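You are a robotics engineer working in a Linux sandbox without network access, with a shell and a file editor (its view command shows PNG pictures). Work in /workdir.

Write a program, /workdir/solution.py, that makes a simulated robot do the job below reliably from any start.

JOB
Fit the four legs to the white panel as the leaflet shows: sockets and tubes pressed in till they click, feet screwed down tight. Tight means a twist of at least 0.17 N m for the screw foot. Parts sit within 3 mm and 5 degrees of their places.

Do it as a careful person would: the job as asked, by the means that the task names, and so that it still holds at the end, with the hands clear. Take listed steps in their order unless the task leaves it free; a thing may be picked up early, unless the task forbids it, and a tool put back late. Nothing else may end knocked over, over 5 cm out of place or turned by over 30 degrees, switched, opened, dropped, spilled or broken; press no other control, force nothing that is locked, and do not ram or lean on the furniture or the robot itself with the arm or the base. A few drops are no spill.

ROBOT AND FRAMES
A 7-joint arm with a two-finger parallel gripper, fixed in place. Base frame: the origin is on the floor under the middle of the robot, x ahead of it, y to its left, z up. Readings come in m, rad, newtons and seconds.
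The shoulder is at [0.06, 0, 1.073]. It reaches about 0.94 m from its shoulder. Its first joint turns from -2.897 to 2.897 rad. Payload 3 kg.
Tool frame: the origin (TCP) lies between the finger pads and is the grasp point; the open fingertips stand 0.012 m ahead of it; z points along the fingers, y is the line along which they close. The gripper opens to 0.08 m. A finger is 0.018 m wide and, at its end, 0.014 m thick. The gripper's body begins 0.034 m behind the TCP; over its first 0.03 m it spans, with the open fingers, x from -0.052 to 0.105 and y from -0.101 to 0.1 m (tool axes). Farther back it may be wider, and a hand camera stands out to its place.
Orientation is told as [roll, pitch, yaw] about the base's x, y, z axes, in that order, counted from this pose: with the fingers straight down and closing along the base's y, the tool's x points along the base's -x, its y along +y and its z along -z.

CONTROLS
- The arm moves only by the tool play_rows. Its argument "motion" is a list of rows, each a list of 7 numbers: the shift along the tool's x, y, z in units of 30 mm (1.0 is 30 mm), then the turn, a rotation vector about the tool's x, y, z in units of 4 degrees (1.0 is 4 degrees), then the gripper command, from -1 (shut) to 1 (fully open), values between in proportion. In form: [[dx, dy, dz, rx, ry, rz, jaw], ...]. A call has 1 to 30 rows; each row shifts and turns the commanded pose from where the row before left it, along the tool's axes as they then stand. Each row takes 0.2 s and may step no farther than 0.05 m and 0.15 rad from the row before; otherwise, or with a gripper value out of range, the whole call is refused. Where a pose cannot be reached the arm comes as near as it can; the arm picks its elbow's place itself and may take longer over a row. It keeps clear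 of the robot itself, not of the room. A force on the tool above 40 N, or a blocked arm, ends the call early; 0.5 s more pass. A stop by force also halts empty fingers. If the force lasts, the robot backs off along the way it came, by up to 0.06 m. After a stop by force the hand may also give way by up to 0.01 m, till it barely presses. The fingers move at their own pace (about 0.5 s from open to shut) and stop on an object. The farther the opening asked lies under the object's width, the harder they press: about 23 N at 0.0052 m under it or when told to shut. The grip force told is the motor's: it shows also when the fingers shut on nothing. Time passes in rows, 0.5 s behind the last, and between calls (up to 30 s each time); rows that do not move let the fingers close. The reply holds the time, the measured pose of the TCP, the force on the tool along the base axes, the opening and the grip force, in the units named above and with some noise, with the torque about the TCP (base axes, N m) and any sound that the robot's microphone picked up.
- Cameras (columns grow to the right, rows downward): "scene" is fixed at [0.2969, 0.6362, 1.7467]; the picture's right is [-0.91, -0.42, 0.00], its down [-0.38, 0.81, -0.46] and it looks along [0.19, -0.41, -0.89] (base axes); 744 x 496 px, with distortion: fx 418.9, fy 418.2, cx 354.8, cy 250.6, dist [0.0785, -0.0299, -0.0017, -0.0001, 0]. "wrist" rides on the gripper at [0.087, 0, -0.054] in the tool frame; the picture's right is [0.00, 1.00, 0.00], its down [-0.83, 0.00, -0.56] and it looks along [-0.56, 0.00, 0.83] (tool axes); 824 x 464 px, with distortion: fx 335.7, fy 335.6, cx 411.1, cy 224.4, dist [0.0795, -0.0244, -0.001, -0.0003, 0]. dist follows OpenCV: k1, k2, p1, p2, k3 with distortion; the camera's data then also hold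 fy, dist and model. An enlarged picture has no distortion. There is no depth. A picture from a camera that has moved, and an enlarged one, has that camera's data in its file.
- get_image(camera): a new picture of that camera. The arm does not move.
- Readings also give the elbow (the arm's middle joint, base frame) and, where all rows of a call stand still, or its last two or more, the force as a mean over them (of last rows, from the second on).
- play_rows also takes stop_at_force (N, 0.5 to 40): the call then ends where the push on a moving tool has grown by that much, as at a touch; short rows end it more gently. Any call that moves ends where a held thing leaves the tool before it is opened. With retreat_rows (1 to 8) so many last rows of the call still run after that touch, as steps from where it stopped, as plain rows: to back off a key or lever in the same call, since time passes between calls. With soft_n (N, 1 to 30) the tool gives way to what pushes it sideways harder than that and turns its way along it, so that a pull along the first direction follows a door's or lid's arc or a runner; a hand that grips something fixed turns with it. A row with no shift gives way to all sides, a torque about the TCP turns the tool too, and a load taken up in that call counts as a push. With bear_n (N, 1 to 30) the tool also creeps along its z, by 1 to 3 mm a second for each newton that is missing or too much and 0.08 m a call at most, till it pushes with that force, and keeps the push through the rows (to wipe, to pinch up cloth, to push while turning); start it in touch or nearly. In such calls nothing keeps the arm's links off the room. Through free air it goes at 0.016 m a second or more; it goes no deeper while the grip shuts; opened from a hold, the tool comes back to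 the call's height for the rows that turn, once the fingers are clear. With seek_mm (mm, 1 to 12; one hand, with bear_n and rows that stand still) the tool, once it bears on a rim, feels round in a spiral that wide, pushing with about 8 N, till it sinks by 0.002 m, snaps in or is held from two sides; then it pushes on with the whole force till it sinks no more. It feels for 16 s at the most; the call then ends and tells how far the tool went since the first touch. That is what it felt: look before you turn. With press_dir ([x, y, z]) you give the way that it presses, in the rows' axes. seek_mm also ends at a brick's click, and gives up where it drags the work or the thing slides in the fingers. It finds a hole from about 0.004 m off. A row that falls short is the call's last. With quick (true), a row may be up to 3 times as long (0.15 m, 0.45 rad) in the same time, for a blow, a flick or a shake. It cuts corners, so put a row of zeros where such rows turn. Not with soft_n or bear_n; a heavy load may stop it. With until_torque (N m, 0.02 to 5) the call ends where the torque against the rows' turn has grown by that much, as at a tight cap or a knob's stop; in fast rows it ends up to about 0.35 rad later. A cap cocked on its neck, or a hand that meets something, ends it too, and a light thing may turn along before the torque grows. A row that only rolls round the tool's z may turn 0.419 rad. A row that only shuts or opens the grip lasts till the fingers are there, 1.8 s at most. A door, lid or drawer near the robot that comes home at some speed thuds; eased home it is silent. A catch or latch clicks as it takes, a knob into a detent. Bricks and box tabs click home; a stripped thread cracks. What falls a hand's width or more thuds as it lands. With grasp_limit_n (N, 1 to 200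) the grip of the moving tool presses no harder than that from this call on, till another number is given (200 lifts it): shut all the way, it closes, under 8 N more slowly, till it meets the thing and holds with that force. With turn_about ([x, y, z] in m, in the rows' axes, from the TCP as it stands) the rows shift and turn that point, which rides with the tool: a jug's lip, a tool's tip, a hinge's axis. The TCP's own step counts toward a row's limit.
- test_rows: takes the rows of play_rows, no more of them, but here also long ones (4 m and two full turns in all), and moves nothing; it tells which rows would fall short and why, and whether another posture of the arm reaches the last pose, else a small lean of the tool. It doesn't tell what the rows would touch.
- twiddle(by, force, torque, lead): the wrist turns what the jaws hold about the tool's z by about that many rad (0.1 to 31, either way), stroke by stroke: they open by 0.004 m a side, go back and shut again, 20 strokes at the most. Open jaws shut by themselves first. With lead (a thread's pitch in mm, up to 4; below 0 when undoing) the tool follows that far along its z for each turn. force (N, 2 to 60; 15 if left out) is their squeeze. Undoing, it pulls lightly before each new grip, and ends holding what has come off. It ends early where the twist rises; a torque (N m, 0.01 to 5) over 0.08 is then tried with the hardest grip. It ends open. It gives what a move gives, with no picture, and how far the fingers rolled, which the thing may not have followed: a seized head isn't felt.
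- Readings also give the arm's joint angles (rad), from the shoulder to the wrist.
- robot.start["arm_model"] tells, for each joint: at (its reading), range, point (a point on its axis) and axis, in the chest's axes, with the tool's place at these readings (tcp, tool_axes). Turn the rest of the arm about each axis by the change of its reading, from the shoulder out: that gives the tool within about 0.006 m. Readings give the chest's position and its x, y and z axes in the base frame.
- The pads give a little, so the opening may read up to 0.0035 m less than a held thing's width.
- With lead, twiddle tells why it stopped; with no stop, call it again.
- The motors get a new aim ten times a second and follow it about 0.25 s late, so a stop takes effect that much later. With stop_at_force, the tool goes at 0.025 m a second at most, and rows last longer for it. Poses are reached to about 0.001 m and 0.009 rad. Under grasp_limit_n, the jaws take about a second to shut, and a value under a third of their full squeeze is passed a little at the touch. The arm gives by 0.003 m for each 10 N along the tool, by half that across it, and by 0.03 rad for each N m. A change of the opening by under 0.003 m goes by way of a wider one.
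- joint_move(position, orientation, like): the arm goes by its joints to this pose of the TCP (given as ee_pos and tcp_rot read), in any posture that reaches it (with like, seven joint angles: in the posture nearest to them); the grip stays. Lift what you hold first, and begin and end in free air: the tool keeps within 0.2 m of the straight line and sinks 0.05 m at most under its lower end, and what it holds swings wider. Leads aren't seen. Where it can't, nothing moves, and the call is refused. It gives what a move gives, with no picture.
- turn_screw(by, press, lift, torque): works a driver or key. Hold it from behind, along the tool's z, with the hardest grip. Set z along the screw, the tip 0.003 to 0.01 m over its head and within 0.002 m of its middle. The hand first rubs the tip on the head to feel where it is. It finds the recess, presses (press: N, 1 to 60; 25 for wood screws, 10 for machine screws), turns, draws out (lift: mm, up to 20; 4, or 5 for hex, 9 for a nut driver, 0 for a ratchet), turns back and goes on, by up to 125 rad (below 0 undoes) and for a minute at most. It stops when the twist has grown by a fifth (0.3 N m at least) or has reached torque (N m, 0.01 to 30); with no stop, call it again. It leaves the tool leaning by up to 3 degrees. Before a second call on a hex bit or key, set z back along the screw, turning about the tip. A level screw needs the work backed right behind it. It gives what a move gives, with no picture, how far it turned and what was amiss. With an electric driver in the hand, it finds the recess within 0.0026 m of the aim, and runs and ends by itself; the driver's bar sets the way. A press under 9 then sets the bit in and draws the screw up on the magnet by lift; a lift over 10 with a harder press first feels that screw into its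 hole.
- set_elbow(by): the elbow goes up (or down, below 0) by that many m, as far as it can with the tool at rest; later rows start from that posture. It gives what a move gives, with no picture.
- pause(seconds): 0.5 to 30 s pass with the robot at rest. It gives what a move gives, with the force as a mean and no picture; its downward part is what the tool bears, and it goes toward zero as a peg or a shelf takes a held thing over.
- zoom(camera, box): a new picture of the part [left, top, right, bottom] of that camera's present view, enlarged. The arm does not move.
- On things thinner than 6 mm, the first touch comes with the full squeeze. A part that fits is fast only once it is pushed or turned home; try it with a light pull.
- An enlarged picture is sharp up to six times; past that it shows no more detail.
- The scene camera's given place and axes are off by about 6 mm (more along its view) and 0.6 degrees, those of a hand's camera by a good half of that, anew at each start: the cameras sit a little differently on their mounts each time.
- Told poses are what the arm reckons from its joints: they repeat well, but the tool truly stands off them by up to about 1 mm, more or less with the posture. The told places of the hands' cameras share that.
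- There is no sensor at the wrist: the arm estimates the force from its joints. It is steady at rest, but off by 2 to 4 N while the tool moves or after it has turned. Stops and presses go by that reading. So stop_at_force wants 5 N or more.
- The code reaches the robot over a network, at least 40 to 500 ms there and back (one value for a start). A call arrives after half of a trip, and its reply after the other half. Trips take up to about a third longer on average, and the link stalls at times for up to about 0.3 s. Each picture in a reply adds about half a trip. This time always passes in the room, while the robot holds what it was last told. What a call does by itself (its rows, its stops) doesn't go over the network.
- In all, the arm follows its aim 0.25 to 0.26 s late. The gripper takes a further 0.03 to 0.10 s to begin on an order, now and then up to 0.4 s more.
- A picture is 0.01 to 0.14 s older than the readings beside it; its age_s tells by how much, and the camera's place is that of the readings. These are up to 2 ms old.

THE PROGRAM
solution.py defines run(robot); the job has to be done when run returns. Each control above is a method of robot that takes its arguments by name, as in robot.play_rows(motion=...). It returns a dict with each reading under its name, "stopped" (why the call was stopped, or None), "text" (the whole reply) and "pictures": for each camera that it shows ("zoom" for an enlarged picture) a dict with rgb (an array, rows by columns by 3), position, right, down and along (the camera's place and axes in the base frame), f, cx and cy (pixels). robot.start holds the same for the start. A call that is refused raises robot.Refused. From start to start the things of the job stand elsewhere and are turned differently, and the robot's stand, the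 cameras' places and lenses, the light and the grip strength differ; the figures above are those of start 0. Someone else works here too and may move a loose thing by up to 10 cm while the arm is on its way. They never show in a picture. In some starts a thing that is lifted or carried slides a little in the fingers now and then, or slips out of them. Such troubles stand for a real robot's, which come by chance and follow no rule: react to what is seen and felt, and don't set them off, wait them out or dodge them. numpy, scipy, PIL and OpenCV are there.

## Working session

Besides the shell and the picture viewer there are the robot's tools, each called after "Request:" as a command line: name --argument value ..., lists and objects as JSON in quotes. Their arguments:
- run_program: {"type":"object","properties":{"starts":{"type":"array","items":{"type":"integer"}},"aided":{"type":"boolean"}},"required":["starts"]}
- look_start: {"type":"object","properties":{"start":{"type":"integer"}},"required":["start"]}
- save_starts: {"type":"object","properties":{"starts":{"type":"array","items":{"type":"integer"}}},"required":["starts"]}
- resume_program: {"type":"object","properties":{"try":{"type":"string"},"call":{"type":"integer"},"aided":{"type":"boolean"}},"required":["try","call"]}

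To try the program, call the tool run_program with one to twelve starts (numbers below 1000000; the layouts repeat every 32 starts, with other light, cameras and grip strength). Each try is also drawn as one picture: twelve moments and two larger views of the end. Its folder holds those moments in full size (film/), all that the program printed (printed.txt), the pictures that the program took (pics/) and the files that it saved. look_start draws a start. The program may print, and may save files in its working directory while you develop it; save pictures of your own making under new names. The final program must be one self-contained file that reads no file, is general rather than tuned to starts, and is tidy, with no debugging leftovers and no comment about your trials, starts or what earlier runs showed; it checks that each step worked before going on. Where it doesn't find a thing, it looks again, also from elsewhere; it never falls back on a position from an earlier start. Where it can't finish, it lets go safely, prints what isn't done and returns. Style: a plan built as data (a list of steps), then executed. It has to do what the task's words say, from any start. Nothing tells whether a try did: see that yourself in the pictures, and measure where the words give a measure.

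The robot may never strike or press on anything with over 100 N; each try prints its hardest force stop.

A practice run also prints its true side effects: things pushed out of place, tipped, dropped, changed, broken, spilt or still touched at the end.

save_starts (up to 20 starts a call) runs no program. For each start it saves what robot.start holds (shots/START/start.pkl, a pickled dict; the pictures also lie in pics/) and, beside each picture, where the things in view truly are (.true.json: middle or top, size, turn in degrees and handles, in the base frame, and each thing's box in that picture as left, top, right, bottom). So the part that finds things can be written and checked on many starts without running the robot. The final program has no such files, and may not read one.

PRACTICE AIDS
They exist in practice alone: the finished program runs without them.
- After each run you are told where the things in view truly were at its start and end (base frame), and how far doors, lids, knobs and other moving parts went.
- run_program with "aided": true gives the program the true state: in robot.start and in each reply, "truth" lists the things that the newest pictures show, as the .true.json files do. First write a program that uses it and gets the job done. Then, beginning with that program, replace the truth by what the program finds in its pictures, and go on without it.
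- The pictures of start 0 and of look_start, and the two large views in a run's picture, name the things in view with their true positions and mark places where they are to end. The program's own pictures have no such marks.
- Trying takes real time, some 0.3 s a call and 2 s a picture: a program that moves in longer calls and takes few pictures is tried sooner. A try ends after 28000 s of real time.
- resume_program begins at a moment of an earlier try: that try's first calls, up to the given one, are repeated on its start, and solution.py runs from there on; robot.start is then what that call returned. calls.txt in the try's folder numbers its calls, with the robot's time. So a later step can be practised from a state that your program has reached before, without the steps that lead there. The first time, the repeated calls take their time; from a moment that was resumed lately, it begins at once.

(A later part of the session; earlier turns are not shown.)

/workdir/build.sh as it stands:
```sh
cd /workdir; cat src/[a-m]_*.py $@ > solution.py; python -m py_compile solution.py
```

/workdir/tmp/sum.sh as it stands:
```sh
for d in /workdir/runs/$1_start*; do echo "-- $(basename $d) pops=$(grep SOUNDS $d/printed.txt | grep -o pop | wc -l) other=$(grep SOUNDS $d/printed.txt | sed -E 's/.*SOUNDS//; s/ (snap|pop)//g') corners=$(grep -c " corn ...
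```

```bash
cd /workdir && bash build.sh && wc -l solution.py src/*.py && bash tmp/sum.sh 080 | head -80
```

```text
  1427 solution.py
   211 src/a_base.py
   330 src/b_see.py
   112 src/c_arm.py
   106 src/d_room.py
   658 src/e_job.py
    10 src/f_debug.py
    40 src/x_collect.py
    27 src/x_drop.py
     9 src/x_exp.py
    92 src/x_screw.py
     8 src/x_seek.py
  3030 total
-- 080_start32 pops=0 other= thud thud corners=0 setdown=1 inspect=6 slid=0
      1 press in socket 1: DROPPED socket
      1 press in socket 1: the socket slipped out of the fingers
      1 press in socket 4: the socket slipped out of the fingers
      1 press in tube 2: DROPPED tube
      6 press in tube 3: no tube was found within reach
      1 put on foot 4: DROPPED foot
-- 080_start34 pops=0 other= thud thud corners=0 setdown=5 inspect=11 slid=0
      1 press in socket 3: DROPPED socket
      1 press in socket 1: the parts are no longer where they were
      1 press in socket 4: DROPPED socket
      1 press in tube 1: DROPPED tube
      1 press in tube 4: DROPPED tube
      1 put on foot 4: DROPPED foot
-- 080_start37 pops=0 other= thud thud thud thud corners=0 setdown=4 inspect=19 slid=1
      1 press in socket 1: DROPPED socket
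      1 press in tube 4: DROPPED tube
      2 press in tube 2: the tube slipped out of the fingers
      1 put on foot 1: DROPPED foot
      1 put on foot 4: the foot slipped out of the fingers
      1 put on foot 3: DROPPED foot
      5 put on foot 3: no foot was found within reach
-- 080_start39 pops=1 other= thud thud thud corners=1 setdown=6 inspect=13 slid=1
      1 press in socket 3: the socket slipped out of the fingers
      1 press in socket 1: DROPPED socket
      1 press in tube 1: DROPPED tube
      1 put on foot 1: DROPPED foot
      1 put on foot 1: the fingers did not close on the foot
      1 put on foot 1: the foot slipped out of the fingers
      1 put on foot 3: DROPPED foot
-- 080_start41 pops=0 other= thud thud corners=0 setdown=7 inspect=14 slid=2
      1 press in socket 3: DROPPED socket
      1 press in tube 1: DROPPED tube
      1 press in tube 4: DROPPED tube
      1 press in tube 2: the fingers did not close on the tube
      1 put on foot 4: DROPPED foot
      1 put on foot 3: DROPPED foot
      1 put on foot 3: the foot slipped out of the fingers
-- 080_start45 pops=0 other= thud thud corners=0 setdown=5 inspect=8 slid=0
      1 press in tube 1: DROPPED tube
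      1 press in tube 4: DROPPED tube
      1 put on foot 1: DROPPED foot
```

```bash
cd /workdir && cat src/e_job.py
```

```text
# ------------------------------------------------------------------ the job

GRIPS = {SOCKET: ((0.029, 0.0407), (0.011, 0.054)),         # height and width; the first is for fitting
         TUBE: ((0.086, 0.0266), (0.048, 0.032), (0.028, 0.032), (0.008, 0.032)),
         FOOT: ((0.027, 0.048), (0.004, 0.041))}
MOST_SLANT = 0.45                                           # of the hand against a part that it fits
SEAT_HEIGHT = {SOCKET: -0.010, TUBE: 0.005, FOOT: 0.077}    # of the part's underside over the panel
MOUTH_HEIGHT = {SOCKET: 0.0, TUBE: 0.026, FOOT: 0.093}      # where it first meets its counterpart
SEEN_TOO_FAR = {SOCKET: 0.0008, TUBE: 0.0, FOOT: 0.0}       # by this much the camera misplaces a held part
SPIN_RANGE = (-1.85, 3.4)                                   # of the hand's yaw against the arm's bearing
CARRYING = {"step": 0.012, "spin": 0.08}                    # a row, with a part in the fingers
PITCH = 0.003
THREAD = 6 * np.pi
STROKE = 4.6
TIGHT = 0.4                                                 # N m as read: 0.17, and the reading's error on top
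ATTEMPTS = 6


def yaws_at(p, yaw, period):
    """All yaws a whole number of periods from the given one that the wrist can take at that place."""
    low, high = bearing(p) + np.array(SPIN_RANGE)
    return np.arange(low + (yaw - low) % period, high, period)


@dataclass
class Option:
    """One way to do something: the poses that it needs, the fingers' opening there and what speaks against it."""
    cost: float
    way: list
    opening: float


@dataclass(eq=False)
class Leg:
    p: np.ndarray
    parts: dict = field(default_factory=dict)
    turned: float = 0.0
    tight: bool = False

    @property
    def next_kind(self):
        return (PARTS + (None,))[len(self.parts)]

    def lead_left(self, by=0.0):
        """How far the foot has yet to go down its thread, after turning by that much more."""
        return PITCH * max(0.0, THREAD - self.turned - by) / (2 * np.pi)

    def seat(self, kind):
        return self.p + (SEAT_HEIGHT[kind] + (kind is FOOT) * self.lead_left()) * UP


def grasps(part):
    """Ways to take a part across its axis, however it lies; the nearer to its top the hand comes from, the better."""
    points, ahead = skin(part), bearing(part.p)
    level = np.arctan2(part.axes[2, 1], part.axes[2, 0]) if part.tilt > 0.1 and part.kind is not SOCKET else 0
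    for spin, slant in itertools.product(level + np.arange(24) * np.pi / 12, np.arange(-31, 32) / 10):
        axes = part.axes @ Pose(part.p, spin, slant * heading(spin)).axes
        hand, roll = pose_from(part.p, axes, ahead + np.mean(SPIN_RANGE)), axes[2, 1]
        if axes[2, 2] > -0.55 or abs(roll) > 0.55 or not SPIN_RANGE[0] < hand.yaw - ahead < SPIN_RANGE[1]:
            continue
        askew = abs(wrap(spin, np.pi / 2)) * (part.kind is SOCKET)
        cost = 2 * abs(slant) + 3 * abs(roll) + 0.3 * askew + 0.08 * abs(hand.yaw - ahead)
        back = UP - roll * axes[:, 1]
        for (rank, (height, width)), shallow in itertools.product(enumerate(GRIPS[part.kind]), (0, 0.006)):
            if (rank and abs(slant) < MOST_SLANT) or (shallow and abs(np.sin(slant)) < 0.6):
                continue
            if rank == 0 and part.kind is not FOOT:
                height += max(0.0, 0.013 * (np.cos(slant) - 1) + 0.0095 * abs(np.sin(slant)))
            pose = replace(hand, p=part.place(height * UP) - shallow * axes[:, 2])
            if all(box_gap(hand_boxes(width + spare), (points - pose.p - lift * back) @ axes) > 0.0005
                   for lift, spare in ((0, 0.003), (0.012, 0.012), (0.025, 0.012))):
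                yield Option(cost + 0.5 * rank + 100 * shallow + 50 * max(0, stretch(pose) - 0.695),
                             [pose, pose.shifted(0.08 * back)], width + 0.016)


class Job:
    def __init__(self, robot):
        self.robot = robot
        self.arm = Arm(robot)
        self.mount = np.zeros(6)
        self.panel = self.bench = self.leaflet = self.bare = None
        self.legs, self.loose = [], []
        self.held = None                        # the part in the fingers, in the tool's frame
        self.background = np.zeros((0, 3))      # places that did not look like the bench from the outset
        self.sweeps = 0

    def fitted(self):
        return [part for leg in self.legs for part in leg.parts.values()]

    def things(self, without=()):
        return [thing for thing in self.loose + self.fitted() + [self.leaflet] if thing not in without]

    def missing(self):
        return [kind for kind in PARTS if sum(thing.kind is kind for thing in self.things()) < len(self.legs)]

    def room(self, without=()):
        return Room(self.panel, self.things(without))

    def in_place(self, kind, leg):
        return Thing(kind, leg.seat(kind), turn(self.panel[2] * UP))

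    # -------------------------------------------------------------- moving

    def check_hold(self):
        if self.held and self.arm.width < 0.015:
            kind, self.held = self.held.kind, None
            raise Failure(f"the {kind.name} slipped out of the fingers")

    def go(self, *goals, **options):
        stopped = self.arm.move(*goals, **options)
        self.check_hold()
        if stopped:
            raise Failure(f"the arm stopped on its way ({stopped})")

    def travel(self, goal):
        opening = self.arm.width if self.held else max(self.arm.width, self.arm.opening)
        pace = CARRYING if self.held else {}
        self.go(*self.room().route(self.arm.aim, goal, opening, self.held), **pace)
        self.arm.settle(goal)
        self.go(goal, rest=2)

    def feel(self, goal, force, step=0.005):
        """Go slowly toward the goal; tells whether something was touched."""
        stopped = self.arm.move(goal, step=step, stop_at_force=force)
        self.check_hold()
        return bool(stopped)

    def choose(self, options, without=()):
        """The best of the options that the arm reaches and has room for, or None."""
        room, best = self.room(without), None
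        for option in sorted(options, key=lambda option: option.cost):
            if best and option.cost >= best.cost:
                break
            gap = room.way_gap(option.way, option.opening, enough=0.003)
            cost = option.cost + 150 * max(0, 0.015 - gap)
            if gap > 0.003 and not (best and cost >= best.cost):
                postures = [self.arm.posture(pose) for pose in option.way]
                if all(posture is not None for posture in postures):
                    cost += 3 * max(0, 0.4 - min(posture[5] for posture in postures))    # a straight wrist is clumsy
                    best = best if best and best.cost <= cost else replace(option, cost=cost)
        return best

    def let_go(self):
        self.held = None
        self.arm.grip(max(self.arm.opening, self.arm.width + 0.014 * (self.arm.opening == 0)))
        self.go(within_reach(self.arm.aim.shifted(0.04 * UP)), step=0.01)

    def stand_clear(self):
        ahead = bearing(self.panel)
        self.travel(Pose(at_height(SHOULDER + 0.48 * heading(ahead), 1.0), ahead))
        self.arm.grip(0.08)

    # -------------------------------------------------------------- looking

    def look(self):
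        view = View(self.arm.listen(self.robot.get_image(camera="wrist"))["pictures"]["wrist"], self.mount)
        view.hand, view.width = self.arm.measured(), self.arm.width
        DEBUG.setdefault('looks', []).append((self.arm.reply['t'], view.hand.p, view.hand.yaw, view.hand.lean, view.width))  #DBG
        return view

    def look_from_above(self, angle, distance):
        lean = np.interp(distance, [0.5, 0.66], [-0.3, -0.15]) * heading(angle)
        self.go(self.arm.aim.at(max(self.arm.aim.p[2], 1.05)),
                Pose(at_height(SHOULDER + distance * heading(angle), 1.13), angle, lean), rest=2)
        return self.look()

    def sweep(self):
        """Views of the whole bench, each time from somewhat other places."""
        ahead = bearing(self.panel) + (0, 0.12, -0.12)[self.sweeps % 3]
        self.sweeps += 1
        stations = [(0.66, 0.44), (0.5, 0.66), (0, 0.6), (-0.5, 0.66), (-0.66, 0.44), (0, 0.44)]
        return [self.look_from_above(ahead + angle, distance) for angle, distance in stations]

    def survey(self):
        """Find the panel, calibrate the hand's camera on its holes, and find the leaflet and the parts."""
        self.arm.grip(0.08)
        for angle in np.radians([0, -35, 35, -70, 70]):
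            panel = find_panel([self.look_from_above(angle, 0.5)])
            if panel is not None:
                break
        else:
            raise Failure("the panel was not found")
        self.panel = panel
        views, close = self.sweep(), []
        for k, spin in ((2, 0.4), (1, 1.9), (3, -0.4), (0, -1.4)):
            self.go(Pose(panel_points(panel, LEG_PLACES[k] * [0.7, 1]) + 0.13 * UP, panel[2] + spin), rest=3)
            close.append(self.look())
        mount, panel, miss = calibrate(views + close, panel)
        log('calibrated', mount, panel, miss)  #DBG
        if miss > 0.6:
            raise Failure("the holes do not fit the panel's pattern")
        self.mount, self.panel, self.bench = mount, panel, bench_colour(views, panel)
        self.legs = [Leg(p) for p in panel_points(panel, LEG_PLACES)]
        self.take_stock(views, disturbed=False)

    def places(self, pitch):
        """Places within reach all over the bench and the panel, but for those under and behind the leaflet."""
        places = panel_points(self.panel, grid([0.05, 0], [0.34, 0.7], pitch))
        places[:, 2] = self.room().floor(places)
        local = (places - self.leaflet.p) @ self.leaflet.axes
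        clear = (local[:, 0] < SHEET[0, 0] - 0.01) | (abs(local[:, 1]) > SHEET[1, 1] + 0.01)
        return places[clear & (apart(places, SHOULDER) < 0.97)]

    def take_stock(self, views, disturbed=True):
        """Find the loose parts; after a disturbance, whatever is new gets a closer look."""
        def strays():
            return find_strays([prepare(view, self.bench, self.things()) for view in views], places, self.panel)

        leaflet = find_leaflet([prepare(view, self.bench, self.fitted()) for view in views], self.panel)
        if leaflet is None:
            raise Failure("the leaflet, which the hand must keep clear of, was not found")
        self.leaflet = leaflet
        self.bare = bare_places(views, self.places(0.04))
        places = self.places(0.005)
        standing = find_standing(views, places[places[:, 2] == TABLE_Z])
        known = [fit(part, views, reaches=(0.003, 0.0015)) for part in self.loose]
        self.loose = [part for part, support in known if support > 0.55] if disturbed else standing
        log('stock', self.leaflet.p, len(self.bare), [round(float(s), 2) for _, s in known], [(t.kind.name[0], *t.p[:2].round(3).tolist(), round(float(t.score), 2)) for t in standing])  #DBG
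        if self.missing():
            odd, scores = strays()
            new = KDTree(self.background).query(odd)[0] > 0.015
            suspects = [part.p for part in standing]
            suspects += [place for place, _ in itertools.islice(peaks(odd[new], scores[new], 0.4, 0.06), 5)]
            log('  strays', np.array(suspects[len(standing):]).round(3).tolist())  #DBG
            suspects += [leg.p for leg in self.legs if leg.next_kind in self.missing()]
            for place in suspects:
                if self.missing() and all(apart(place, part.middle) > 0.03 for part in self.loose):
                    self.inspect(place)
        if not disturbed and not self.missing():
            self.background = strays()[0]

    def inspect(self, place):
        """Look at a place from several sides, and note the missing part that lies there, if any."""
        views, options = [], []
        for yaw, height in itertools.product(yaws_at(place, 0, np.pi / 8), (0.13, 0.16, 0.2, 0.25)):
            pose = Pose(place + height * (UP - 0.55 * heading(yaw)), yaw)
            options.append(Option(8 * height + 0.05 * abs(yaw - bearing(place)), [pose], 0.08))
        while len(views) < 3 and (option := self.choose(options)):
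            self.travel(option.way[0])
            views.append(prepare(self.look(), self.bench, self.things()))
            options = [other for other in options if abs(wrap(other.way[0].yaw - option.way[0].yaw)) > 1.3]
        if not views:
            return
        part, support = identify(self.missing(), at_height(place, self.room().floor(place)), views)
        log('  inspect', place, len(views), part.kind.name, part.middle, np.degrees(part.tilt), support)  #DBG
        leg = min(self.legs, key=lambda leg: apart(leg.p, place))
        if leg.next_kind in self.missing() and apart(leg.p, place) < 0.03:
            seated = self.in_place(leg.next_kind, leg)
            if fit(seated, views, 0.01 * ON_BENCH, (0.0015,))[1] > max(0.6, support - 0.05):
                leg.parts[seated.kind] = seated
                return
        if support > (0.52 if len(views) > 1 else 0.7):
            self.loose.append(part)

    def all_in_place(self, view):
        """Whether the view shows no bare bench where a loose thing should be."""
        for thing in self.loose + [self.leaflet]:
            pixels = view.project(thing.place(thing.kind.within))
            pixels = pixels[visible(view, pixels)]
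            if len(pixels) > 8 and sample(view.plain, pixels).mean() < (0.6 if thing.tilt < 0.1 else 0.15):
                log('missing', thing.kind.name, thing.p)  #DBG
                return False
        return True

    def look_again(self):
        self.stand_clear()
        self.take_stock(self.sweep())

    # -------------------------------------------------------------- picking up

    def pick(self, kind):
        """Take the part of that kind that is easiest to take; one that is on the panel or lies over goes first."""
        arm = self.arm
        ways = [(self.choose(grasps(part), [part]), part) for part in self.loose if part.kind is kind]
        ways = [(option, part) for option, part in ways if option]
        if not ways:
            raise Failure(f"no {kind.name} was found within reach")
        option, part = min(ways, key=lambda way: (-self.room().floor(way[1].middle), way[1].tilt < 0.1, way[0].cost))
        pose, above = option.way
        log('pick', kind.name, part.p, 'tilt', part.tilt, 'yaw', pose.yaw, 'lean', pose.lean, 'cost', option.cost, 'stretch', stretch(pose))  #DBG
        arm.opening = option.opening
        self.travel(above)
        for lift in (0.35 * (above.p - pose.p), 0):
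            view = prepare(self.look(), self.bench)
            undisturbed = self.all_in_place(view)
            seen, support = fit(part, [prepare(view, self.bench, self.things([part]))])
            log('  seen', (seen.p - part.p) * 1000, support)  #DBG
            if support < 0.4 or not undisturbed:
                raise Failure("the parts are no longer where they were")
            pose = pose.shifted(seen.place((pose.p - part.p) @ part.axes) - pose.p)
< truncated lines 293-355 >
... the part upright at p; a socket also square with the panel."""
        upright = pose_from(p, self.held.axes.T, yaw)
        spin = yaw - upright.yaw
        if self.held.kind is SOCKET:
            spin -= wrap(spin - self.panel[2], np.pi / 2)
        axes = turn(spin * UP) @ upright.axes
        return pose_from(p - axes @ (self.held.p + [SEEN_TOO_FAR[self.held.kind], 0, 0]), axes, yaw)

    def viewing_pose(self, leg):
        """Where the camera shows the held part with its place in front of it, and there is room to go on."""
        kind, options = self.held.kind, []
        for yaw in yaws_at(leg.p, self.panel[2], np.pi / 8):
            pose = self.holding_pose(leg.seat(kind), yaw)
            above = self.holding_pose(leg.p + (MOUTH_HEIGHT[kind] + 0.025) * UP, yaw)
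            spin = pose.yaw - bearing(leg.p)
            if SPIN_RANGE[0] < spin < SPIN_RANGE[1]:
                inward = heading(pose.yaw) @ (at_height(self.panel, PANEL_Z) - leg.p)
                options.append(Option(0.15 * abs(spin) - 4 * inward,
                                      [pose, above, above.shifted(0.04 * heading(pose.yaw))], self.arm.width + 0.016))
        option = self.choose(options, leg.parts.values())
        if option is None:
            raise Failure("there is no room for the hand at the leg")
        return option.way[-1]

    def see_leg(self, leg, view):
        """Measure anew where the leg is, for the panel has some play in its jig."""
        if SOCKET in leg.parts:
            socket = leg.parts[SOCKET]
            seen, support = fit(self.in_place(SOCKET, leg), [prepare(view, self.bench, self.things([socket]))],
                                0.1 * ON_BENCH[:2], (0.003, 0.0015, 0.001))
            log('  socket', (seen.p - leg.p)[:2] * 1000, support)  #DBG
            if support > 0.3:
                leg.p = at_height(seen.p, PANEL_Z)
        elif len(spots := dark_spots(view)):
            holes = leg.p + at_height(PEGS, 0) @ turn(self.panel[2] * UP).T
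            offsets = (view.on_plane(spots, PANEL_Z) - holes[:, None]).reshape(-1, 3)
            offsets = offsets[apart(offsets, [0, 0]) < 0.004]
            log('  holes', len(offsets), offsets[:, :2].sum(axis=0) / max(len(offsets), 1) * 1000)  #DBG
            if len(offsets) >= 2:
                leg.p = leg.p + offsets.mean(axis=0)

    def in_hand(self):
        """The held part in the base frame."""
        hand = self.arm.measured()
        return Thing(self.held.kind, hand.p + hand.axes @ self.held.p, hand.axes @ self.held.axes)

    def see_held(self, view):
        """Measure how the part sits in the fingers, where it may have slid; tells whether that was seen."""
        hand, part = view.hand, self.in_hand()
        views = [prepare(view, self.bench, self.things([self.leaflet]))]
        x, y, z = hand.axes.T
        none = np.zeros(3)
        freedom = np.array([np.r_[0.002 * x, none], np.r_[0.0001 * y, none], np.r_[none, 0.05 * part.axes[:, 2]],
                            np.r_[none, 0.003 * x], np.r_[0.002 * z, none], np.r_[none, 0.06 * y]])
        fits = [fit(part, views, freedom[:count], (0.003, 0.0015, 0.001), hand.p) for count in (4, 5)]
        fits += [fit(replace(part, p=part.p + slide * z), views, freedom, (0.006, 0.003, 0.0015, 0.001), hand.p)
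                 for slide in (0, 0.007, 0.014)]

        def belief(result):
            seen, support = result
            doubt = 0.1 * ((seen.p - part.p) @ z / 0.001) ** 2 + 2 * abs(seen.tilt - part.tilt)
            return support - min(doubt, 0.3 if part.kind is SOCKET else 0.16)

        seen, support = max(fits, key=belief)
        if abs((seen.p - part.p) @ z) > 0.002 or seen.tilt > 0.04: log('  slid')  #DBG
        log('  in hand', (seen.p - hand.p) @ hand.axes * 1000, (seen.p - part.p) @ hand.axes * 1000, np.degrees(Rotation.from_matrix(seen.axes @ part.axes.T).as_rotvec() @ hand.axes), support)  #DBG
        if support > 0.35:
            self.held = Thing(part.kind, (seen.p - hand.p) @ hand.axes, hand.axes.T @ seen.axes)
        return support > 0.35

    def insert(self, kind, leg, short_by, forces):
        """Fetch a part and lower it into its place till it is short_by from its seat, with these forces in turn."""
        def is_outside():
            return self.in_hand().p[2] > PANEL_Z + MOUTH_HEIGHT[kind] - 0.0032

        self.fetch(kind)
        self.travel(self.viewing_pose(leg))
        view = self.look()
        self.see_leg(leg, view)
        if not self.see_held(view):
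            raise Failure(f"it was not seen how the {kind.name} sits in the fingers")
        mouth = self.holding_pose(leg.p + MOUTH_HEIGHT[kind] * UP, self.arm.aim.yaw)
        self.go(mouth.shifted(0.02 * UP), mouth.shifted(0.008 * UP), step=0.01, rest=1)
        log('  over', (self.in_hand().p - leg.p) * 1000, 'yaw', mouth.yaw, mouth.lean)  #DBG
        for force in forces:
            left = self.in_hand().p[2] - leg.seat(kind)[2]
            if left < max(short_by, 0) + 0.0015:
                break
            self.feel(self.arm.aim.shifted((short_by - left) * UP), force, step=0.0015)
            log('  in', (self.in_hand().p - leg.p) * 1000, 'left', self.in_hand().p[2] - leg.seat(kind)[2], self.clicks())  #DBG
            if is_outside():
                self.see_held(self.look())
            if is_outside():
                why = self.arm.follow([self.arm.aim] * 5, bear_n=8, seek_mm=4)
                log('  seek', (self.in_hand().p - leg.p) * 1000, why, self.clicks())  #DBG
                self.check_hold()
            if is_outside():
                self.go(self.arm.aim.shifted(0.02 * UP), step=0.005)
                raise Failure(f"the {kind.name} did not go in")
        leg.parts[kind] = self.in_place(kind, leg)
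        self.let_go()

    def clicks(self):
        """How many joints have clicked home and not come apart since."""
        return self.arm.sounds.count("snap") - self.arm.sounds.count("pop")

    def press(self, touch, force):
        """Press along the fingers, from just short of the pose of first touch, till it clicks."""
        along, clicks = touch.axes[:, 2], self.clicks()
        self.feel(touch.shifted(-0.003 * along), 8)
        self.go(self.arm.aim, rest=2)
        idle, first = self.arm.force, (self.arm.aim.p - touch.p) @ along + 0.002
        for depth in np.arange(first, 0.008, 0.001):
            self.go(touch.shifted(depth * along), rest=2)
            if self.clicks() > clicks or (idle - self.arm.force) @ along > force:
                break
        log('  press', round(depth * 1000), (self.arm.p - touch.p) * 1000, self.arm.force - idle, self.clicks() - clicks)  #DBG
        self.go(touch.shifted(-0.035 * along), step=0.01)

    def press_top(self, leg, force):
        """Press the leg straight down: on the socket's rim, the tube's flange or the foot."""
        opening, height = {1: (0.031, 0.039), 2: (0.031, 0.091), 3: (0.02, 0.122 + leg.lead_left())}[len(leg.parts)]
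        option = self.choose([Option(0.1 * abs(yaw - self.arm.aim.yaw), [Pose(leg.p + height * UP, yaw)], opening)
                              for yaw in yaws_at(leg.p, self.arm.aim.yaw, np.pi / 8)], leg.parts.values())
        if option:
            self.arm.opening = opening
            self.travel(option.way[0].shifted(0.03 * UP))
            self.press(option.way[0], force)

    def press_corner(self, leg, force, choice):
        """Press the socket home with one fingertip on a corner of its plate, the handiest being choice 0."""
        corners = []
        for angle in self.panel[2] + np.pi / 4 + np.arange(4) * np.pi / 2:
            options = []
            for yaw, tilt, side in itertools.product(yaws_at(leg.p, angle, 2 * np.pi), (0.3, 0.45), (1, -1)):
                pose = Pose(leg.p + 0.004 * UP - 0.032 * heading(angle), yaw, tilt * heading(angle))
                pose = pose.shifted(-pose.axes @ [0, side * 0.047, 0.014])
                options.append(Option(abs(stretch(pose) - 0.5), [pose, pose.shifted(-0.15 * pose.axes[:, 2])], 0.08))
            corners.append(self.choose(options, [leg.parts[SOCKET]]))
        corners = sorted(filter(None, corners), key=lambda option: option.cost)
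        log('corner', [round(option.cost, 2) for option in corners])  #DBG
        if corners:
            touch, back = corners[choice % len(corners)].way
            self.arm.opening = 0.08
            self.travel(back)
            self.press(touch, force)
            self.go(back, step=0.02)

    def secure(self, leg):
        """Press on this leg, and failing that on the others, till every socket and tube has clicked."""
        joints = sum(part.kind is not FOOT for part in self.fitted())
        others = [other for other in self.legs if other.parts and other is not leg]
        for one, choice in [(leg, 0), (leg, 1)] + [(other, 0) for other in others] + [(leg, 2), (leg, 3)]:
            if self.clicks() < joints:
                self.press_top(one, 8 + 4 * choice)
            if self.clicks() < joints:
                self.press_corner(one, 10, choice)
        if self.clicks() < joints:
            raise Failure("a socket or tube did not click")

    def fit_socket(self, number):
        leg = self.legs[number]
        if SOCKET not in leg.parts:
            self.insert(SOCKET, leg, -0.004, (8, 10, 14))
        self.secure(leg)

    def fit_tube(self, number):
        leg = self.legs[number]
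        if TUBE not in leg.parts:
            self.insert(TUBE, leg, 0.005, (7, 7))
        self.secure(leg)

    def put_foot(self, number):
        leg = self.legs[number]
        if FOOT not in leg.parts:
            self.insert(FOOT, leg, 0.002, (6,))
        self.secure(leg)

    # -------------------------------------------------------------- screwing

    def on_foot(self, leg, by=0.0):
        """The pose that grips the foot, that far into a stroke; it sinks a little faster than the thread."""
        height = SEAT_HEIGHT[FOOT] + GRIPS[FOOT][0][0] + leg.lead_left(by) - 0.0007 * by / STROKE
        return Pose(leg.p + height * UP, bearing(leg.p) + 3.0 - by)

    def take_foot(self, leg, squeeze):
        self.go(self.on_foot(leg), spin=0.14)
        self.arm.grip(0, squeeze, rows=5)
        log('  take', (self.arm.p - leg.p) * 1000, self.arm.force, self.arm.width, np.array(self.arm.reply['joint angles']))  #DBG
        if abs(self.arm.width - GRIPS[FOOT][0][1]) > 0.004:
            raise Failure("the fingers did not close on the foot")

    def run_down(self, leg):
        """One stroke with a light grip."""
        self.take_foot(leg, 4)
        try:
            self.go(self.on_foot(leg, STROKE))
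        finally:
            leg.turned += self.on_foot(leg).yaw - self.arm.aim.yaw
        log('  stroke', leg.turned, (self.arm.p - leg.p) * 1000, self.arm.force, self.arm.reply['moment'][2], self.clicks())  #DBG
        self.arm.grip(0.064)

    def tighten(self, leg):
        """One stroke in small steps, till the foot stops; tells whether it took well over the twist asked for."""
        self.take_foot(leg, 14)
        twists = [0.0]
        for by in np.arange(0.06, STROKE, 0.06):
            self.go(self.on_foot(leg, by), spin=0.03)
            twists.append(self.arm.reply["moment"][2])
            if twists[-1] > 2 * TIGHT or (min(twists[-2:]) > TIGHT and leg.turned + by > THREAD + 0.25):
                break
        leg.turned += by
        self.arm.grip(0.064)
        log('  tighten', leg.turned, twists[-16:], self.arm.reply["moment"][2], self.clicks())  #DBG
        return twists[-1] > TIGHT and twists[-1] - self.arm.reply["moment"][2] > 0.2

    def screw_foot(self, number):
        leg = self.legs[number]
        if not leg.tight:
            self.arm.opening = 0.064
            self.travel(self.on_foot(leg).shifted(0.05 * UP))
            if self.feel(self.on_foot(leg), 8):
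                raise Failure("the hand met something on its way down to the foot")
            while leg.lead_left(STROKE) > 0:
                self.run_down(leg)
            leg.tight = self.tighten(leg) or self.tighten(leg)
            leg.parts[FOOT] = self.in_place(FOOT, leg)
            self.let_go()
        if not leg.tight:
            raise Failure("the foot did not come tight")
        self.secure(leg)

    # -------------------------------------------------------------- ending

    def check_legs(self):
        """See that all four feet stand at their places, and leave the hand clear of the work."""
        self.stand_clear()
        views = self.sweep()
        for number, leg in enumerate(self.legs, 1):
            foot = leg.parts[FOOT]
            others = self.things(leg.parts.values())
            seen, support = fit(foot, [prepare(view, self.bench, others) for view in views], ANY_WAY[:3])
            log('  foot', (seen.p - foot.p) * 1000, support)  #DBG
            if support < 0.3 or np.linalg.norm(seen.p - foot.p) > 0.003:
                raise Failure(f"foot {number} is not seen at its place")

    def recover(self, attempt):
        """Make ready for another attempt: a part that will not go in is put down, and the bench is looked over."""
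        if self.leaflet is None or (self.held and attempt % 2):
            return
        if self.held:
            self.set_down()
        else:
            self.let_go()
        self.look_again()

    def give_up(self):
        """Leave the hand empty and clear of the work."""
        if self.leaflet is None:
            return
        try:
            if self.held:
                self.set_down()
        finally:
            if self.held:
                self.feel(self.arm.aim.at(TABLE_Z), 6)
            self.let_go()
        self.stand_clear()


PLAN = ([("find the panel and the parts", Job.survey)]
        + [(f"press in socket {k + 1}", Job.fit_socket, k) for k in (1, 2, 0, 3)]
        + [(f"press in tube {k + 1}", Job.fit_tube, k) for k in (0, 3, 1, 2)]
        + [(f"put on foot {k + 1}", Job.put_foot, k) for k in (0, 3, 1, 2)]
        + [(f"screw down foot {k + 1}", Job.screw_foot, k) for k in (2, 1, 0, 3)]
        + [("check the legs", Job.check_legs)])


def carry_out(job, name, action, *arguments):
    """Do one step of the plan, if need be several times; tells whether it worked."""
    for attempt in range(ATTEMPTS):
        try:
            log('==', name)  #DBG
            if attempt:
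                job.recover(attempt)
            action(job, *arguments)
            return True
        except (Failure, job.robot.Refused) as trouble:
            print(f"{name}: {trouble}")
            log_truth(job)  #DBG
    return False


def run(robot):
    job = Job(robot)
    DEBUG['job'] = job  #DBG
    for done, step in enumerate(PLAN):
        if not carry_out(job, *step):
            carry_out(job, "let go", Job.give_up)
            print("Not done:", "; ".join(name for name, *_ in PLAN[done:]))
            break
    else:
        print("All four legs are fitted.")
    log_end(job)  #DBG
```

```bash
cd /workdir && sed -n 288,358p src/e_job.py; cat src/c_arm.py src/d_room.py; cat tmp/show.sh tmp/sum.sh
```

```text
            seen, support = fit(part, [prepare(view, self.bench, self.things([part]))])
            log('  seen', (seen.p - part.p) * 1000, support)  #DBG
            if support < 0.4 or not undisturbed:
                raise Failure("the parts are no longer where they were")
            pose = pose.shifted(seen.place((pose.p - part.p) @ part.axes) - pose.p)
            part.p, part.axes = seen.p, seen.axes
            if self.feel(pose.shifted(lift), 8):
                self.loose.remove(part)
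                raise Failure(f"the hand met something on its way down to a {kind.name}")
        arm.grip(0, rows=3)
        self.loose.remove(part)
        log('  width', arm.width)  #DBG
        if abs(arm.width + 0.016 - option.opening) > 0.004:
            raise Failure(f"the fingers did not close on the {kind.name}")
        hand = arm.measured()
        axes = hand.axes.T @ part.axes
        squared = turn(np.cross(axes[:, 2], axes[:, 2] * [1, 0, 1]))
        self.held = Thing(kind, (part.p - hand.p) @ hand.axes * [1, 0, 1], squared @ axes)
        self.go(pose.shifted(0.04 * UP), step=0.01)

    def slant(self):
        """The lean of the hand at which the held part would be upright."""
        return np.arctan2(-self.held.axes[0, 2], -self.held.axes[2, 2])

    def ways_down(self, lean):
        """Ways to put the held part on a bare piece of the bench with the hand leaning so."""
        for place in self.bare[abs(apart(self.bare, SHOULDER) - 0.56) < 0.19]:
            crowded = sum(max(0, 0.14 - apart(thing.middle, place)) for thing in self.things())
            cost = 2 * apart(place, self.arm.p) + 10 * crowded + 2 * abs(apart(place, SHOULDER) - 0.56)
            for yaw in yaws_at(place, bearing(place), np.pi / 4):
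                pose = Pose(place, yaw, lean * heading(yaw))
                pose.p = resting(self.held.kind, place, pose.axes @ self.held.axes).p - pose.axes @ self.held.p
                top_away = pose.axes @ self.held.axes[:, 2] @ heading(bearing(place))
                yield Option(cost + 0.05 * abs(yaw - self.arm.aim.yaw) + top_away,
                             [pose, pose.shifted(0.06 * UP)], self.arm.width + 0.016)

    def set_down(self):
        """Put the held part down, as nearly upright as the hand allows; returns where it was left."""
        for lean in dict.fromkeys(np.clip(self.slant(), -most, most) for most in (1.4, 1.15, 0.95, 0.75, 0.52, 0.3, 0)):
            if option := self.choose(self.ways_down(lean)):
                break
        else:
            raise Failure(f"there is no room to put the {self.held.kind.name} down")
        pose, above = option.way
        log('set down', pose.p, 'yaw', pose.yaw, 'lean', lean, 'slant', self.slant(), 'cost', option.cost)  #DBG
        self.travel(above)
        touched = self.feel(pose.shifted(0.016 * UP), 6) or self.feel(pose.shifted(-0.004 * UP), 6, step=0.0015)
        log('  touched', touched, (self.arm.p - pose.p) * 1000)  #DBG
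        place = self.in_hand().middle
        self.let_go()
        return at_height(place, TABLE_Z)

    def fetch(self, kind):
        """Get a part into the fingers, held from its top; one that cannot be taken so is stood up first."""
        for _ in range(5):
            if not self.held:
                self.pick(kind)
            if abs(self.slant()) < MOST_SLANT:
                return
            self.inspect(self.set_down())
            if self.missing():
                self.look_again()
        raise Failure(f"the {kind.name} could not be stood up")

    # -------------------------------------------------------------- fitting

    def holding_pose(self, p, yaw):
        """The tool pose near that yaw that holds the part upright at p; a socket also square with the panel."""
        upright = pose_from(p, self.held.axes.T, yaw)
        spin = yaw - upright.yaw
        if self.held.kind is SOCKET:


# ------------------------------------------------------------------ the arm

def as_told(pose):
    """Position and angles in the robot's own steps, so that no rounding adds up from row to row."""
    angles = Rotation.from_matrix(pose.axes @ FINGERS_DOWN).as_euler("xyz", degrees=True)
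    return pose.p.round(4), np.radians(angles.round(1))


def axes_of(angles):
    return Rotation.from_euler("xyz", angles).as_matrix() @ FINGERS_DOWN


class Arm:
    """Moves the robot and keeps track of the pose that it was last told."""

    def __init__(self, robot):
        self.robot = robot
        self.reply = robot.start
        if "arm_model" not in robot.start: robot.start["arm_model"] = DEBUG['model']  #DBG
        self.model = {name: np.array(values) for name, values in robot.start["arm_model"].items()}
        self.aim = self.measured()
        self.opening = 0.08
        self.sounds = []

    def measured(self):
        p = self.reply["ee_pos"]
        return pose_from(p, axes_of(self.reply["tcp_rot"]), bearing(p) - self.reply["joint angles"][6])

    @property
    def p(self):
        return np.array(self.reply["ee_pos"])

    @property
    def width(self):
        return self.reply["width"]

    @property
    def force(self):
        return np.array(self.reply.get("mean force", self.reply["wrist_force"]))

    def listen(self, reply):
        heard = reply.get("heard") or []
        self.sounds += heard.replace(",", " ").split() if isinstance(heard, str) else list(heard)
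        return reply

    def note(self, reply):
        self.reply = self.listen(reply)
        return reply["stopped"]

    def rows_through(self, poses):
        rows, told = [], [as_told(pose) for pose in [self.aim] + poses]
        for (a, before), (b, after) in zip(told, told[1:]):
            axes = axes_of(before)
            spin = Rotation.from_matrix(axes.T @ axes_of(after)).as_rotvec()
            rows.append(np.r_[(b - a) @ axes / 0.03, spin / np.radians(4), self.opening / 0.04 - 1].tolist())
        return rows

    def follow(self, poses, **options):
        """Go through the poses, one a row; returns why it stopped early, or None."""
        for first in range(0, len(poses), 30):
            batch = poses[first:first + 30]
            stopped = self.note(self.robot.play_rows(motion=self.rows_through(batch), **options))
            self.aim = self.measured() if stopped else batch[-1]
            if stopped:
                return stopped
        return None

    def move(self, *goals, step=0.045, spin=0.14, rest=0, **options):
        """Go in straight lines from goal to goal."""
        poses = []
        for a, b in zip((self.aim,) + goals, goals):
            angle = abs(b.yaw - a.yaw) + np.linalg.norm(b.lean - a.lean)
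            count = int(np.ceil(max(np.linalg.norm(b.p - a.p) / step, angle / spin) - 1e-6))
            poses += [a.toward(b, (k + 1) / count) for k in range(count)]
        return self.follow(poses + [goals[-1]] * rest, **options)

    def tool_at(self, angles):
        axes, shift = np.eye(3), SHOULDER * UP
        for point, axis, angle in zip(self.model["point"], self.model["axis"], angles - self.model["at"]):
            joint = axes @ point + shift
            axes = axes @ turn(angle * axis)
            shift = joint - axes @ point
        return axes @ self.model["tcp"] + shift, axes @ self.model["tool_axes"].T

    def posture(self, pose):
        """Joint angles for the pose with the elbow up, or None where the joints do not go that far."""
        ahead = bearing(wrist_of(pose)[0])

        def misses(angles):
            p, axes = self.tool_at(angles)
            return np.r_[p - pose.p, (axes - pose.axes).ravel(), angles[2]]

        best = least_squares(misses, [ahead, 0.5, 0, 1.8, 0, 0.8, ahead - pose.yaw], max_nfev=40)
        low, high = self.model["range"].T
        return best.x if best.cost < 1e-7 and (best.x > low + 0.02).all() and (best.x < high - 0.02).all() else None

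    def settle(self, goal):
        """Go to the pose by the joints, in free air: this ends any drift of pose and posture."""
        p, angles = as_told(goal)
        like = self.posture(goal)
        if like is None:
            raise Failure("the pose is out of reach")
        stopped = self.note(self.robot.joint_move(position=p.tolist(), orientation=angles.tolist(), like=like.tolist()))
        self.aim = self.measured() if stopped else goal
        if stopped:
            raise Failure(f"the arm stopped on its way ({stopped})")

    def grip(self, opening, squeeze=200, rows=2):
        self.opening = min(opening, 0.08)
        return self.follow([self.aim] * rows, grasp_limit_n=squeeze)


# ------------------------------------------------------------------ room for the hand

HAND_BOXES = np.array([[[-0.024, -0.102, -0.11], [0.024, 0.102, -0.034]],
                       [[-0.053, -0.02, -0.11], [0.113, 0.02, -0.046]],
                       [[-0.055, -0.055, -0.30], [0.055, 0.055, -0.10]]])
FINGER_BOXES = np.array([[[-0.0095, 0, -0.012], [0.0095, 0.016, 0.013]],
                         [[-0.011, 0.005, -0.04], [0.011, 0.027, -0.012]]])
BOX_CORNERS = np.array(list(itertools.product((False, True), repeat=3)))
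LEAST_STRETCH, MOST_STRETCH = 0.218, 0.7155


def skin(thing):
    """Points all over a thing."""
    if thing.kind is LEAFLET:
        face = np.linspace(np.linspace(SHEET[0], SHEET[1], 36), np.linspace(SHEET[3], SHEET[2], 36), 25)
        props = np.linspace(face[:, [0, -1]], face[:, [0, -1]] * [0, 1, 0] + [0.0965, 0, 0], 12)
        return thing.place(np.concatenate([face.reshape(-1, 3), props.reshape(-1, 3)]))
    points = []
    for low, high in (np.split(corners, 2) for corners in thing.kind.solids):
        ring = np.concatenate([low, low[:1]])
        length = np.r_[0, apart(ring[1:], ring[:-1]).cumsum()]
        ring = np.stack([np.interp(np.arange(0, length[-1], 0.007), length, ring[:, k]) for k in (0, 1)], axis=1)
        heights = np.linspace(low[0, 2], high[0, 2], 2 + int((high[0, 2] - low[0, 2]) / 0.012))
        points += [at_height(ring, z) for z in heights]
    return thing.place(np.concatenate(points))


def within_reach(pose):
    """The pose, moved toward or away from the robot by as much as the arm needs."""
    for _ in range(4):
        excess = stretch(pose) - np.clip(stretch(pose), LEAST_STRETCH + 0.002, MOST_STRETCH)
        pose = pose.shifted(-excess * heading(bearing(pose.p)))
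    return pose


def hand_boxes(opening):
    left = FINGER_BOXES + [0, opening / 2, 0]
    return np.concatenate([HAND_BOXES, left, np.sort(left * [1, -1, 1], axis=1)])


def box_gap(boxes, points):
    outside = np.maximum(np.maximum(boxes[:, :1] - points, points - boxes[:, 1:]), 0)
    return np.sqrt((outside ** 2).sum(axis=2).min(initial=1))


class Room:
    """Tells how near the hand, and what it holds, come to the things on the bench."""

    def __init__(self, panel, things):
        self.panel = panel
        edge = np.linspace(SQUARE, np.roll(SQUARE, 1, axis=0), 49).reshape(-1, 2)
        rim = edge * (PANEL_HALF + 0.017)
        cleats = rim[(abs(rim) < 0.028).any(axis=1) | (abs(rim) > PANEL_HALF - 0.036).all(axis=1)]
        self.points = np.concatenate([panel_points(panel, edge * PANEL_HALF), panel_points(panel, cleats) - 0.006 * UP]
                                     + [skin(thing) for thing in things])

    def floor(self, points):
        local = (points - at_height(self.panel, 0)) @ turn(self.panel[2] * UP)
        return np.where((abs(local[..., :2]) < PANEL_HALF).all(axis=-1), PANEL_Z, TABLE_Z)

    def gap(self, pose, opening, held=None):
        axes, (wrist, bend) = pose.axes, wrist_of(pose)
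        near = self.points[apart(self.points, pose.p) < 0.36]
        bodies = [(pose.p, axes, hand_boxes(opening))]
        if held:
            shape = held.kind.corners
            bodies.append((pose.p + axes @ held.p, axes @ held.axes, np.array([[shape.min(axis=0), shape.max(axis=0)]])))
        balls = wrist + np.outer([-0.075, 0, 0.075], bend)
        least = min(np.linalg.norm(near - balls[:, None], axis=2).min(initial=1), balls[:, 2].min() - PANEL_Z) - 0.055
        for origin, frame, boxes in bodies:
            corners = np.where(BOX_CORNERS, boxes[:, 1:], boxes[:, :1]) @ frame.T + origin
            least = min(least, (corners[..., 2] - self.floor(corners)).min() + 0.002, box_gap(boxes, (near - origin) @ frame))
        return least

    def way_gap(self, poses, opening, held=None, enough=0.0):
        least = 1.0
        for a, b in zip(poses, poses[1:]):
            length = np.linalg.norm(b.p - a.p) + 0.11 * (abs(b.yaw - a.yaw) + np.linalg.norm(b.lean - a.lean))
            for share in np.linspace(0, 1, 2 + int(length / 0.02)):
                pose = a.toward(b, share)
                reached = LEAST_STRETCH < stretch(pose) < MOST_STRETCH + 0.002
                least = min(least, self.gap(pose, opening, held) if reached else -1)
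                if least <= enough:
                    return least
        return least

    def route(self, start, goal, opening, held=None):
        """Poses that lead up, across and down to the goal, no higher than the things between ask for."""
        def drawn_in(pose):
            return pose.shifted(min(0, 0.48 - stretch(pose)) * heading(bearing(pose.p)))

        best, widest = None, 0.003
        wanted = min(0.02, min(self.gap(pose, opening, held) for pose in (start, goal)) - 0.002)
        for z in max(start.p[2], goal.p[2]) + np.arange(0, 0.25, 0.025):
            a, b = within_reach(start.at(z)), within_reach(goal.at(z))
            for way in ([a, b], [a, drawn_in(a), b], [a, drawn_in(b), b], [a, drawn_in(a), drawn_in(b), b]):
                gap = self.way_gap(way, opening, held, widest)
                if gap > widest:
                    best, widest = way + [goal], gap
                    if gap >= wanted:
                        return best
        if best is None:
            raise Failure("there is no clear way for the hand")
        return best
# show.sh run_start from to
sed -E 's/the commanded pose now.*//; s/np.float64//g' /workdir/runs/$1/printed.txt | grep -v "^ *$" | awk -v a=$2 -v b=$3 '{if ($1+0>0) t=$1+0; if (t>=a && t<=b) print}' | grep -vE "${4:-TRUTH|stock}" | cut -c1-${5:-190}
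for d in /workdir/runs/$1_start*; do echo "-- $(basename $d) pops=$(grep SOUNDS $d/printed.txt | grep -o pop | wc -l) other=$(grep SOUNDS $d/printed.txt | sed -E 's/.*SOUNDS//; s/ (snap|pop)//g') corners=$(grep -c " corner " $d/printed.txt) setdown=$(grep -c " set down " $d/printed.txt) inspect=$(grep -c " inspect " $d/printed.txt) slid=$(grep -c " slid" $d/printed.txt)"; grep -E "^[a-zNA]" $d/printed.txt | sed -E 's/the commanded pose now.*//' | cut -c1-150 | uniq -c; done
```

```bash
cd /workdir && d=$(ls -d */080_start41 2>/dev/null || ls -d *080_start41*); echo $d; ls $d | head; grep -n -i "force\b" $d/calls.txt | head; grep -n -i "stop" $d/printed.txt | cut -c1-220 | head -20; grep -n "did not close" $d/printed.txt
```

```text
runs/080_start41
calls.txt
film
film.png
looks.pkl
pics
printed.txt
solution.py
133:press in tube 2: the fingers did not close on the tube
```

```bash
cd /workdir && sed -n 105,150p runs/080_start41/printed.txt | cut -c1-210; head -5 runs/080_start41/calls.txt; grep -n -i -E "stop|forc" runs/080_start41/calls.txt | cut -c1-200 | head -20; tail -5 runs/080_start41/printed.txt | cut -c1-400
```

```text
641.9 TRUTH [('cket', 0.676, -0.028, 0.766, 0), ('tube', 0.415, 0.003, 0.784, 2), ('foot', 0.554, -0.416, 0.756, 0), ('cket', 0.516, -0.028, 0.766, 0), ('tube', 0.875, -0.236, 0.784, 0), ('foot', 0.497, -0.233,
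641.9 == press in tube 4
666.0 stock [0.923 0.169 0.74 ] 120 [0.99, 0.91, 0.95, 0.99, 0.93, 0.96] [('f', 0.496, -0.233, 0.87), ('t', 0.413, 0.003, 0.87), ('f', 0.567, -0.196, 0.84), ('f', 0.423, -0.219, 0.83), ('t', 0.873, -0.236, 0.82
666.0   strays [[0.63, 0.111, 0.758], [0.598, 0.13, 0.758]]
688.6   identify [('tube', 86, 0.74), ('tube', 86, 0.77)]
688.6   inspect [0.63 0.111 0.758] 3 tube [0.626 0.116 0.777] 85.94 0.7368
688.6 pick tube [0.59 0.14 0.774] tilt 1.5 yaw -0.5957 lean [-0.662 0.449 0. ] cost 2.445 stretch 0.6666
701.7   seen [ 0.389 -0.342 0. ] 0.9809
704.7   seen [-0.087 0.123 0. ] 0.9455
708.0   width 0.0257
709.5 set down [ 0.703 -0.197 0.834] yaw -1.087 lean 0.702 slant 0.702 cost 0.8535
729.9   touched True [0.079 0.83 0.709]
751.7   identify [('tube', 0, 0.9), ('tube', 0, 0.97)]
751.7   inspect [ 0.705 -0.2 0.74 ] 3 tube [ 0.704 -0.199 0.784] 0 0.8968
751.7 pick tube [ 0.704 -0.199 0.74 ] tilt 0 yaw -0.3941 lean [0. 0. 0.] cost 0.007572 stretch 0.5877
760.7   seen [-0.762 0.298 0. ] 0.901
763.6   seen [-0.601 0.194 0. ] 0.7908
767.1   width 0.0265
779.6   socket [ 0.2066 -0.4461] 1
779.6   in hand [-2.9 -1.2 87.1] [-2.6 -1.2 0.9] [ 0.654 -0.452 0.747] 1
782.3   over [-0.2 -0.1 33.9] yaw -0.7865 [0.003 0.014 0. ]
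786.1   in [ 0.2 -0.1 10.2] left 0.005224 5
800.4   press 3 [ 0.4 0.1 -1.5] [-1.1 -1.1 4. ] 1
801.8 == press in tube 2
801.8 pick tube [0.413 0.003 0.739] tilt 0.002135 yaw -0.02647 lean [-0.102 0.003 0. ] cost 0.2196 stretch 0.2888
807.8   seen [0.012 0.188 0. ] 0.8791
810.8   seen [-0.479 0.133 0. ] 0.7891
813.7   width 0.0403
press in tube 2: the fingers did not close on the tube
813.7 TRUTH [('cket', 0.676, -0.028, 0.766, 0), ('tube', 0.415, 0.006, 0.784, 1), ('foot', 0.554, -0.416, 0.756, 0), ('cket', 0.516, -0.028, 0.766, 0), ('tube', 0.875, -0.236, 0.784, 0), ('foot', 0.497, -0.233,
813.7 == press in tube 2
837.4 stock [0.923 0.169 0.74 ] 116 [0.98, 0.92, 0.97, 1.0, 0.91] [('t', 0.415, 0.004, 0.88), ('f', 0.566, -0.196, 0.86), ('f', 0.496, -0.233, 0.84), ('f', 0.423, -0.22, 0.76), ('t', 0.874, -0.237, 0.75), ('f',
837.4   strays [[0.416, 0.007, 0.74]]
860.0   identify [('tube', 0, 0.85), ('tube', 0, 0.95)]
860.0   inspect [0.415 0.004 0.74 ] 3 tube [0.415 0.005 0.783] 0.1222 0.9508
860.0 pick tube [0.415 0.005 0.739] tilt 0.002133 yaw -0.116 lean [-0.1 0.014 0. ] cost 0.2372 stretch 0.2896
869.7   seen [-0.244 -0.261 0. ] 0.8804
872.7   seen [0.419 0.032 0. ] 0.888
876.0   width 0.0262
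887.1   socket [-0.787 0.178] 1
887.1   in hand [-9. -0.1 86.2] [-0.344 -0.125 -0. ] [ 0.6 -0. -5.4] 0.9664
889.7   over [ 0.2 -0.3 33.9] yaw 1.962 [ 0.039 -0.097 0. ]
893.5   in [-0.1 0.2 10. ] left 0.005016 6
906.6   press 2 [ 0. 0.1 -1.3] [-0.6 0.1 0.69] 1
908.0 == press in tube 3
908.0 pick tube [ 0.874 -0.237 0.74 ] tilt 0 yaw -0.2937 lean [ 0.383 -0.116 0. ] cost 0.8009 stretch 0.6912
1 1.0 s play_rows
2 4.2 s play_rows
3 4.3 s get_image
4 7.2 s play_rows
5 7.3 s get_image
1455.5   in hand [-0.6 -0. 31.4] [-0.9 -0. 4.3] [0. 0.5 1.4] 0.9537
1458.0   over [ 0.2 -0.4 100.5] yaw 0.7843 [0.006 0.007 0. ]
1460.4   in [ 0.1 -0.1 88.4] left 0.002381 8
1462.8 SOUNDS snap snap snap snap snap snap snap snap thud thud
                                                                                                                                                                                                                                                                                                                                                                                                                
```

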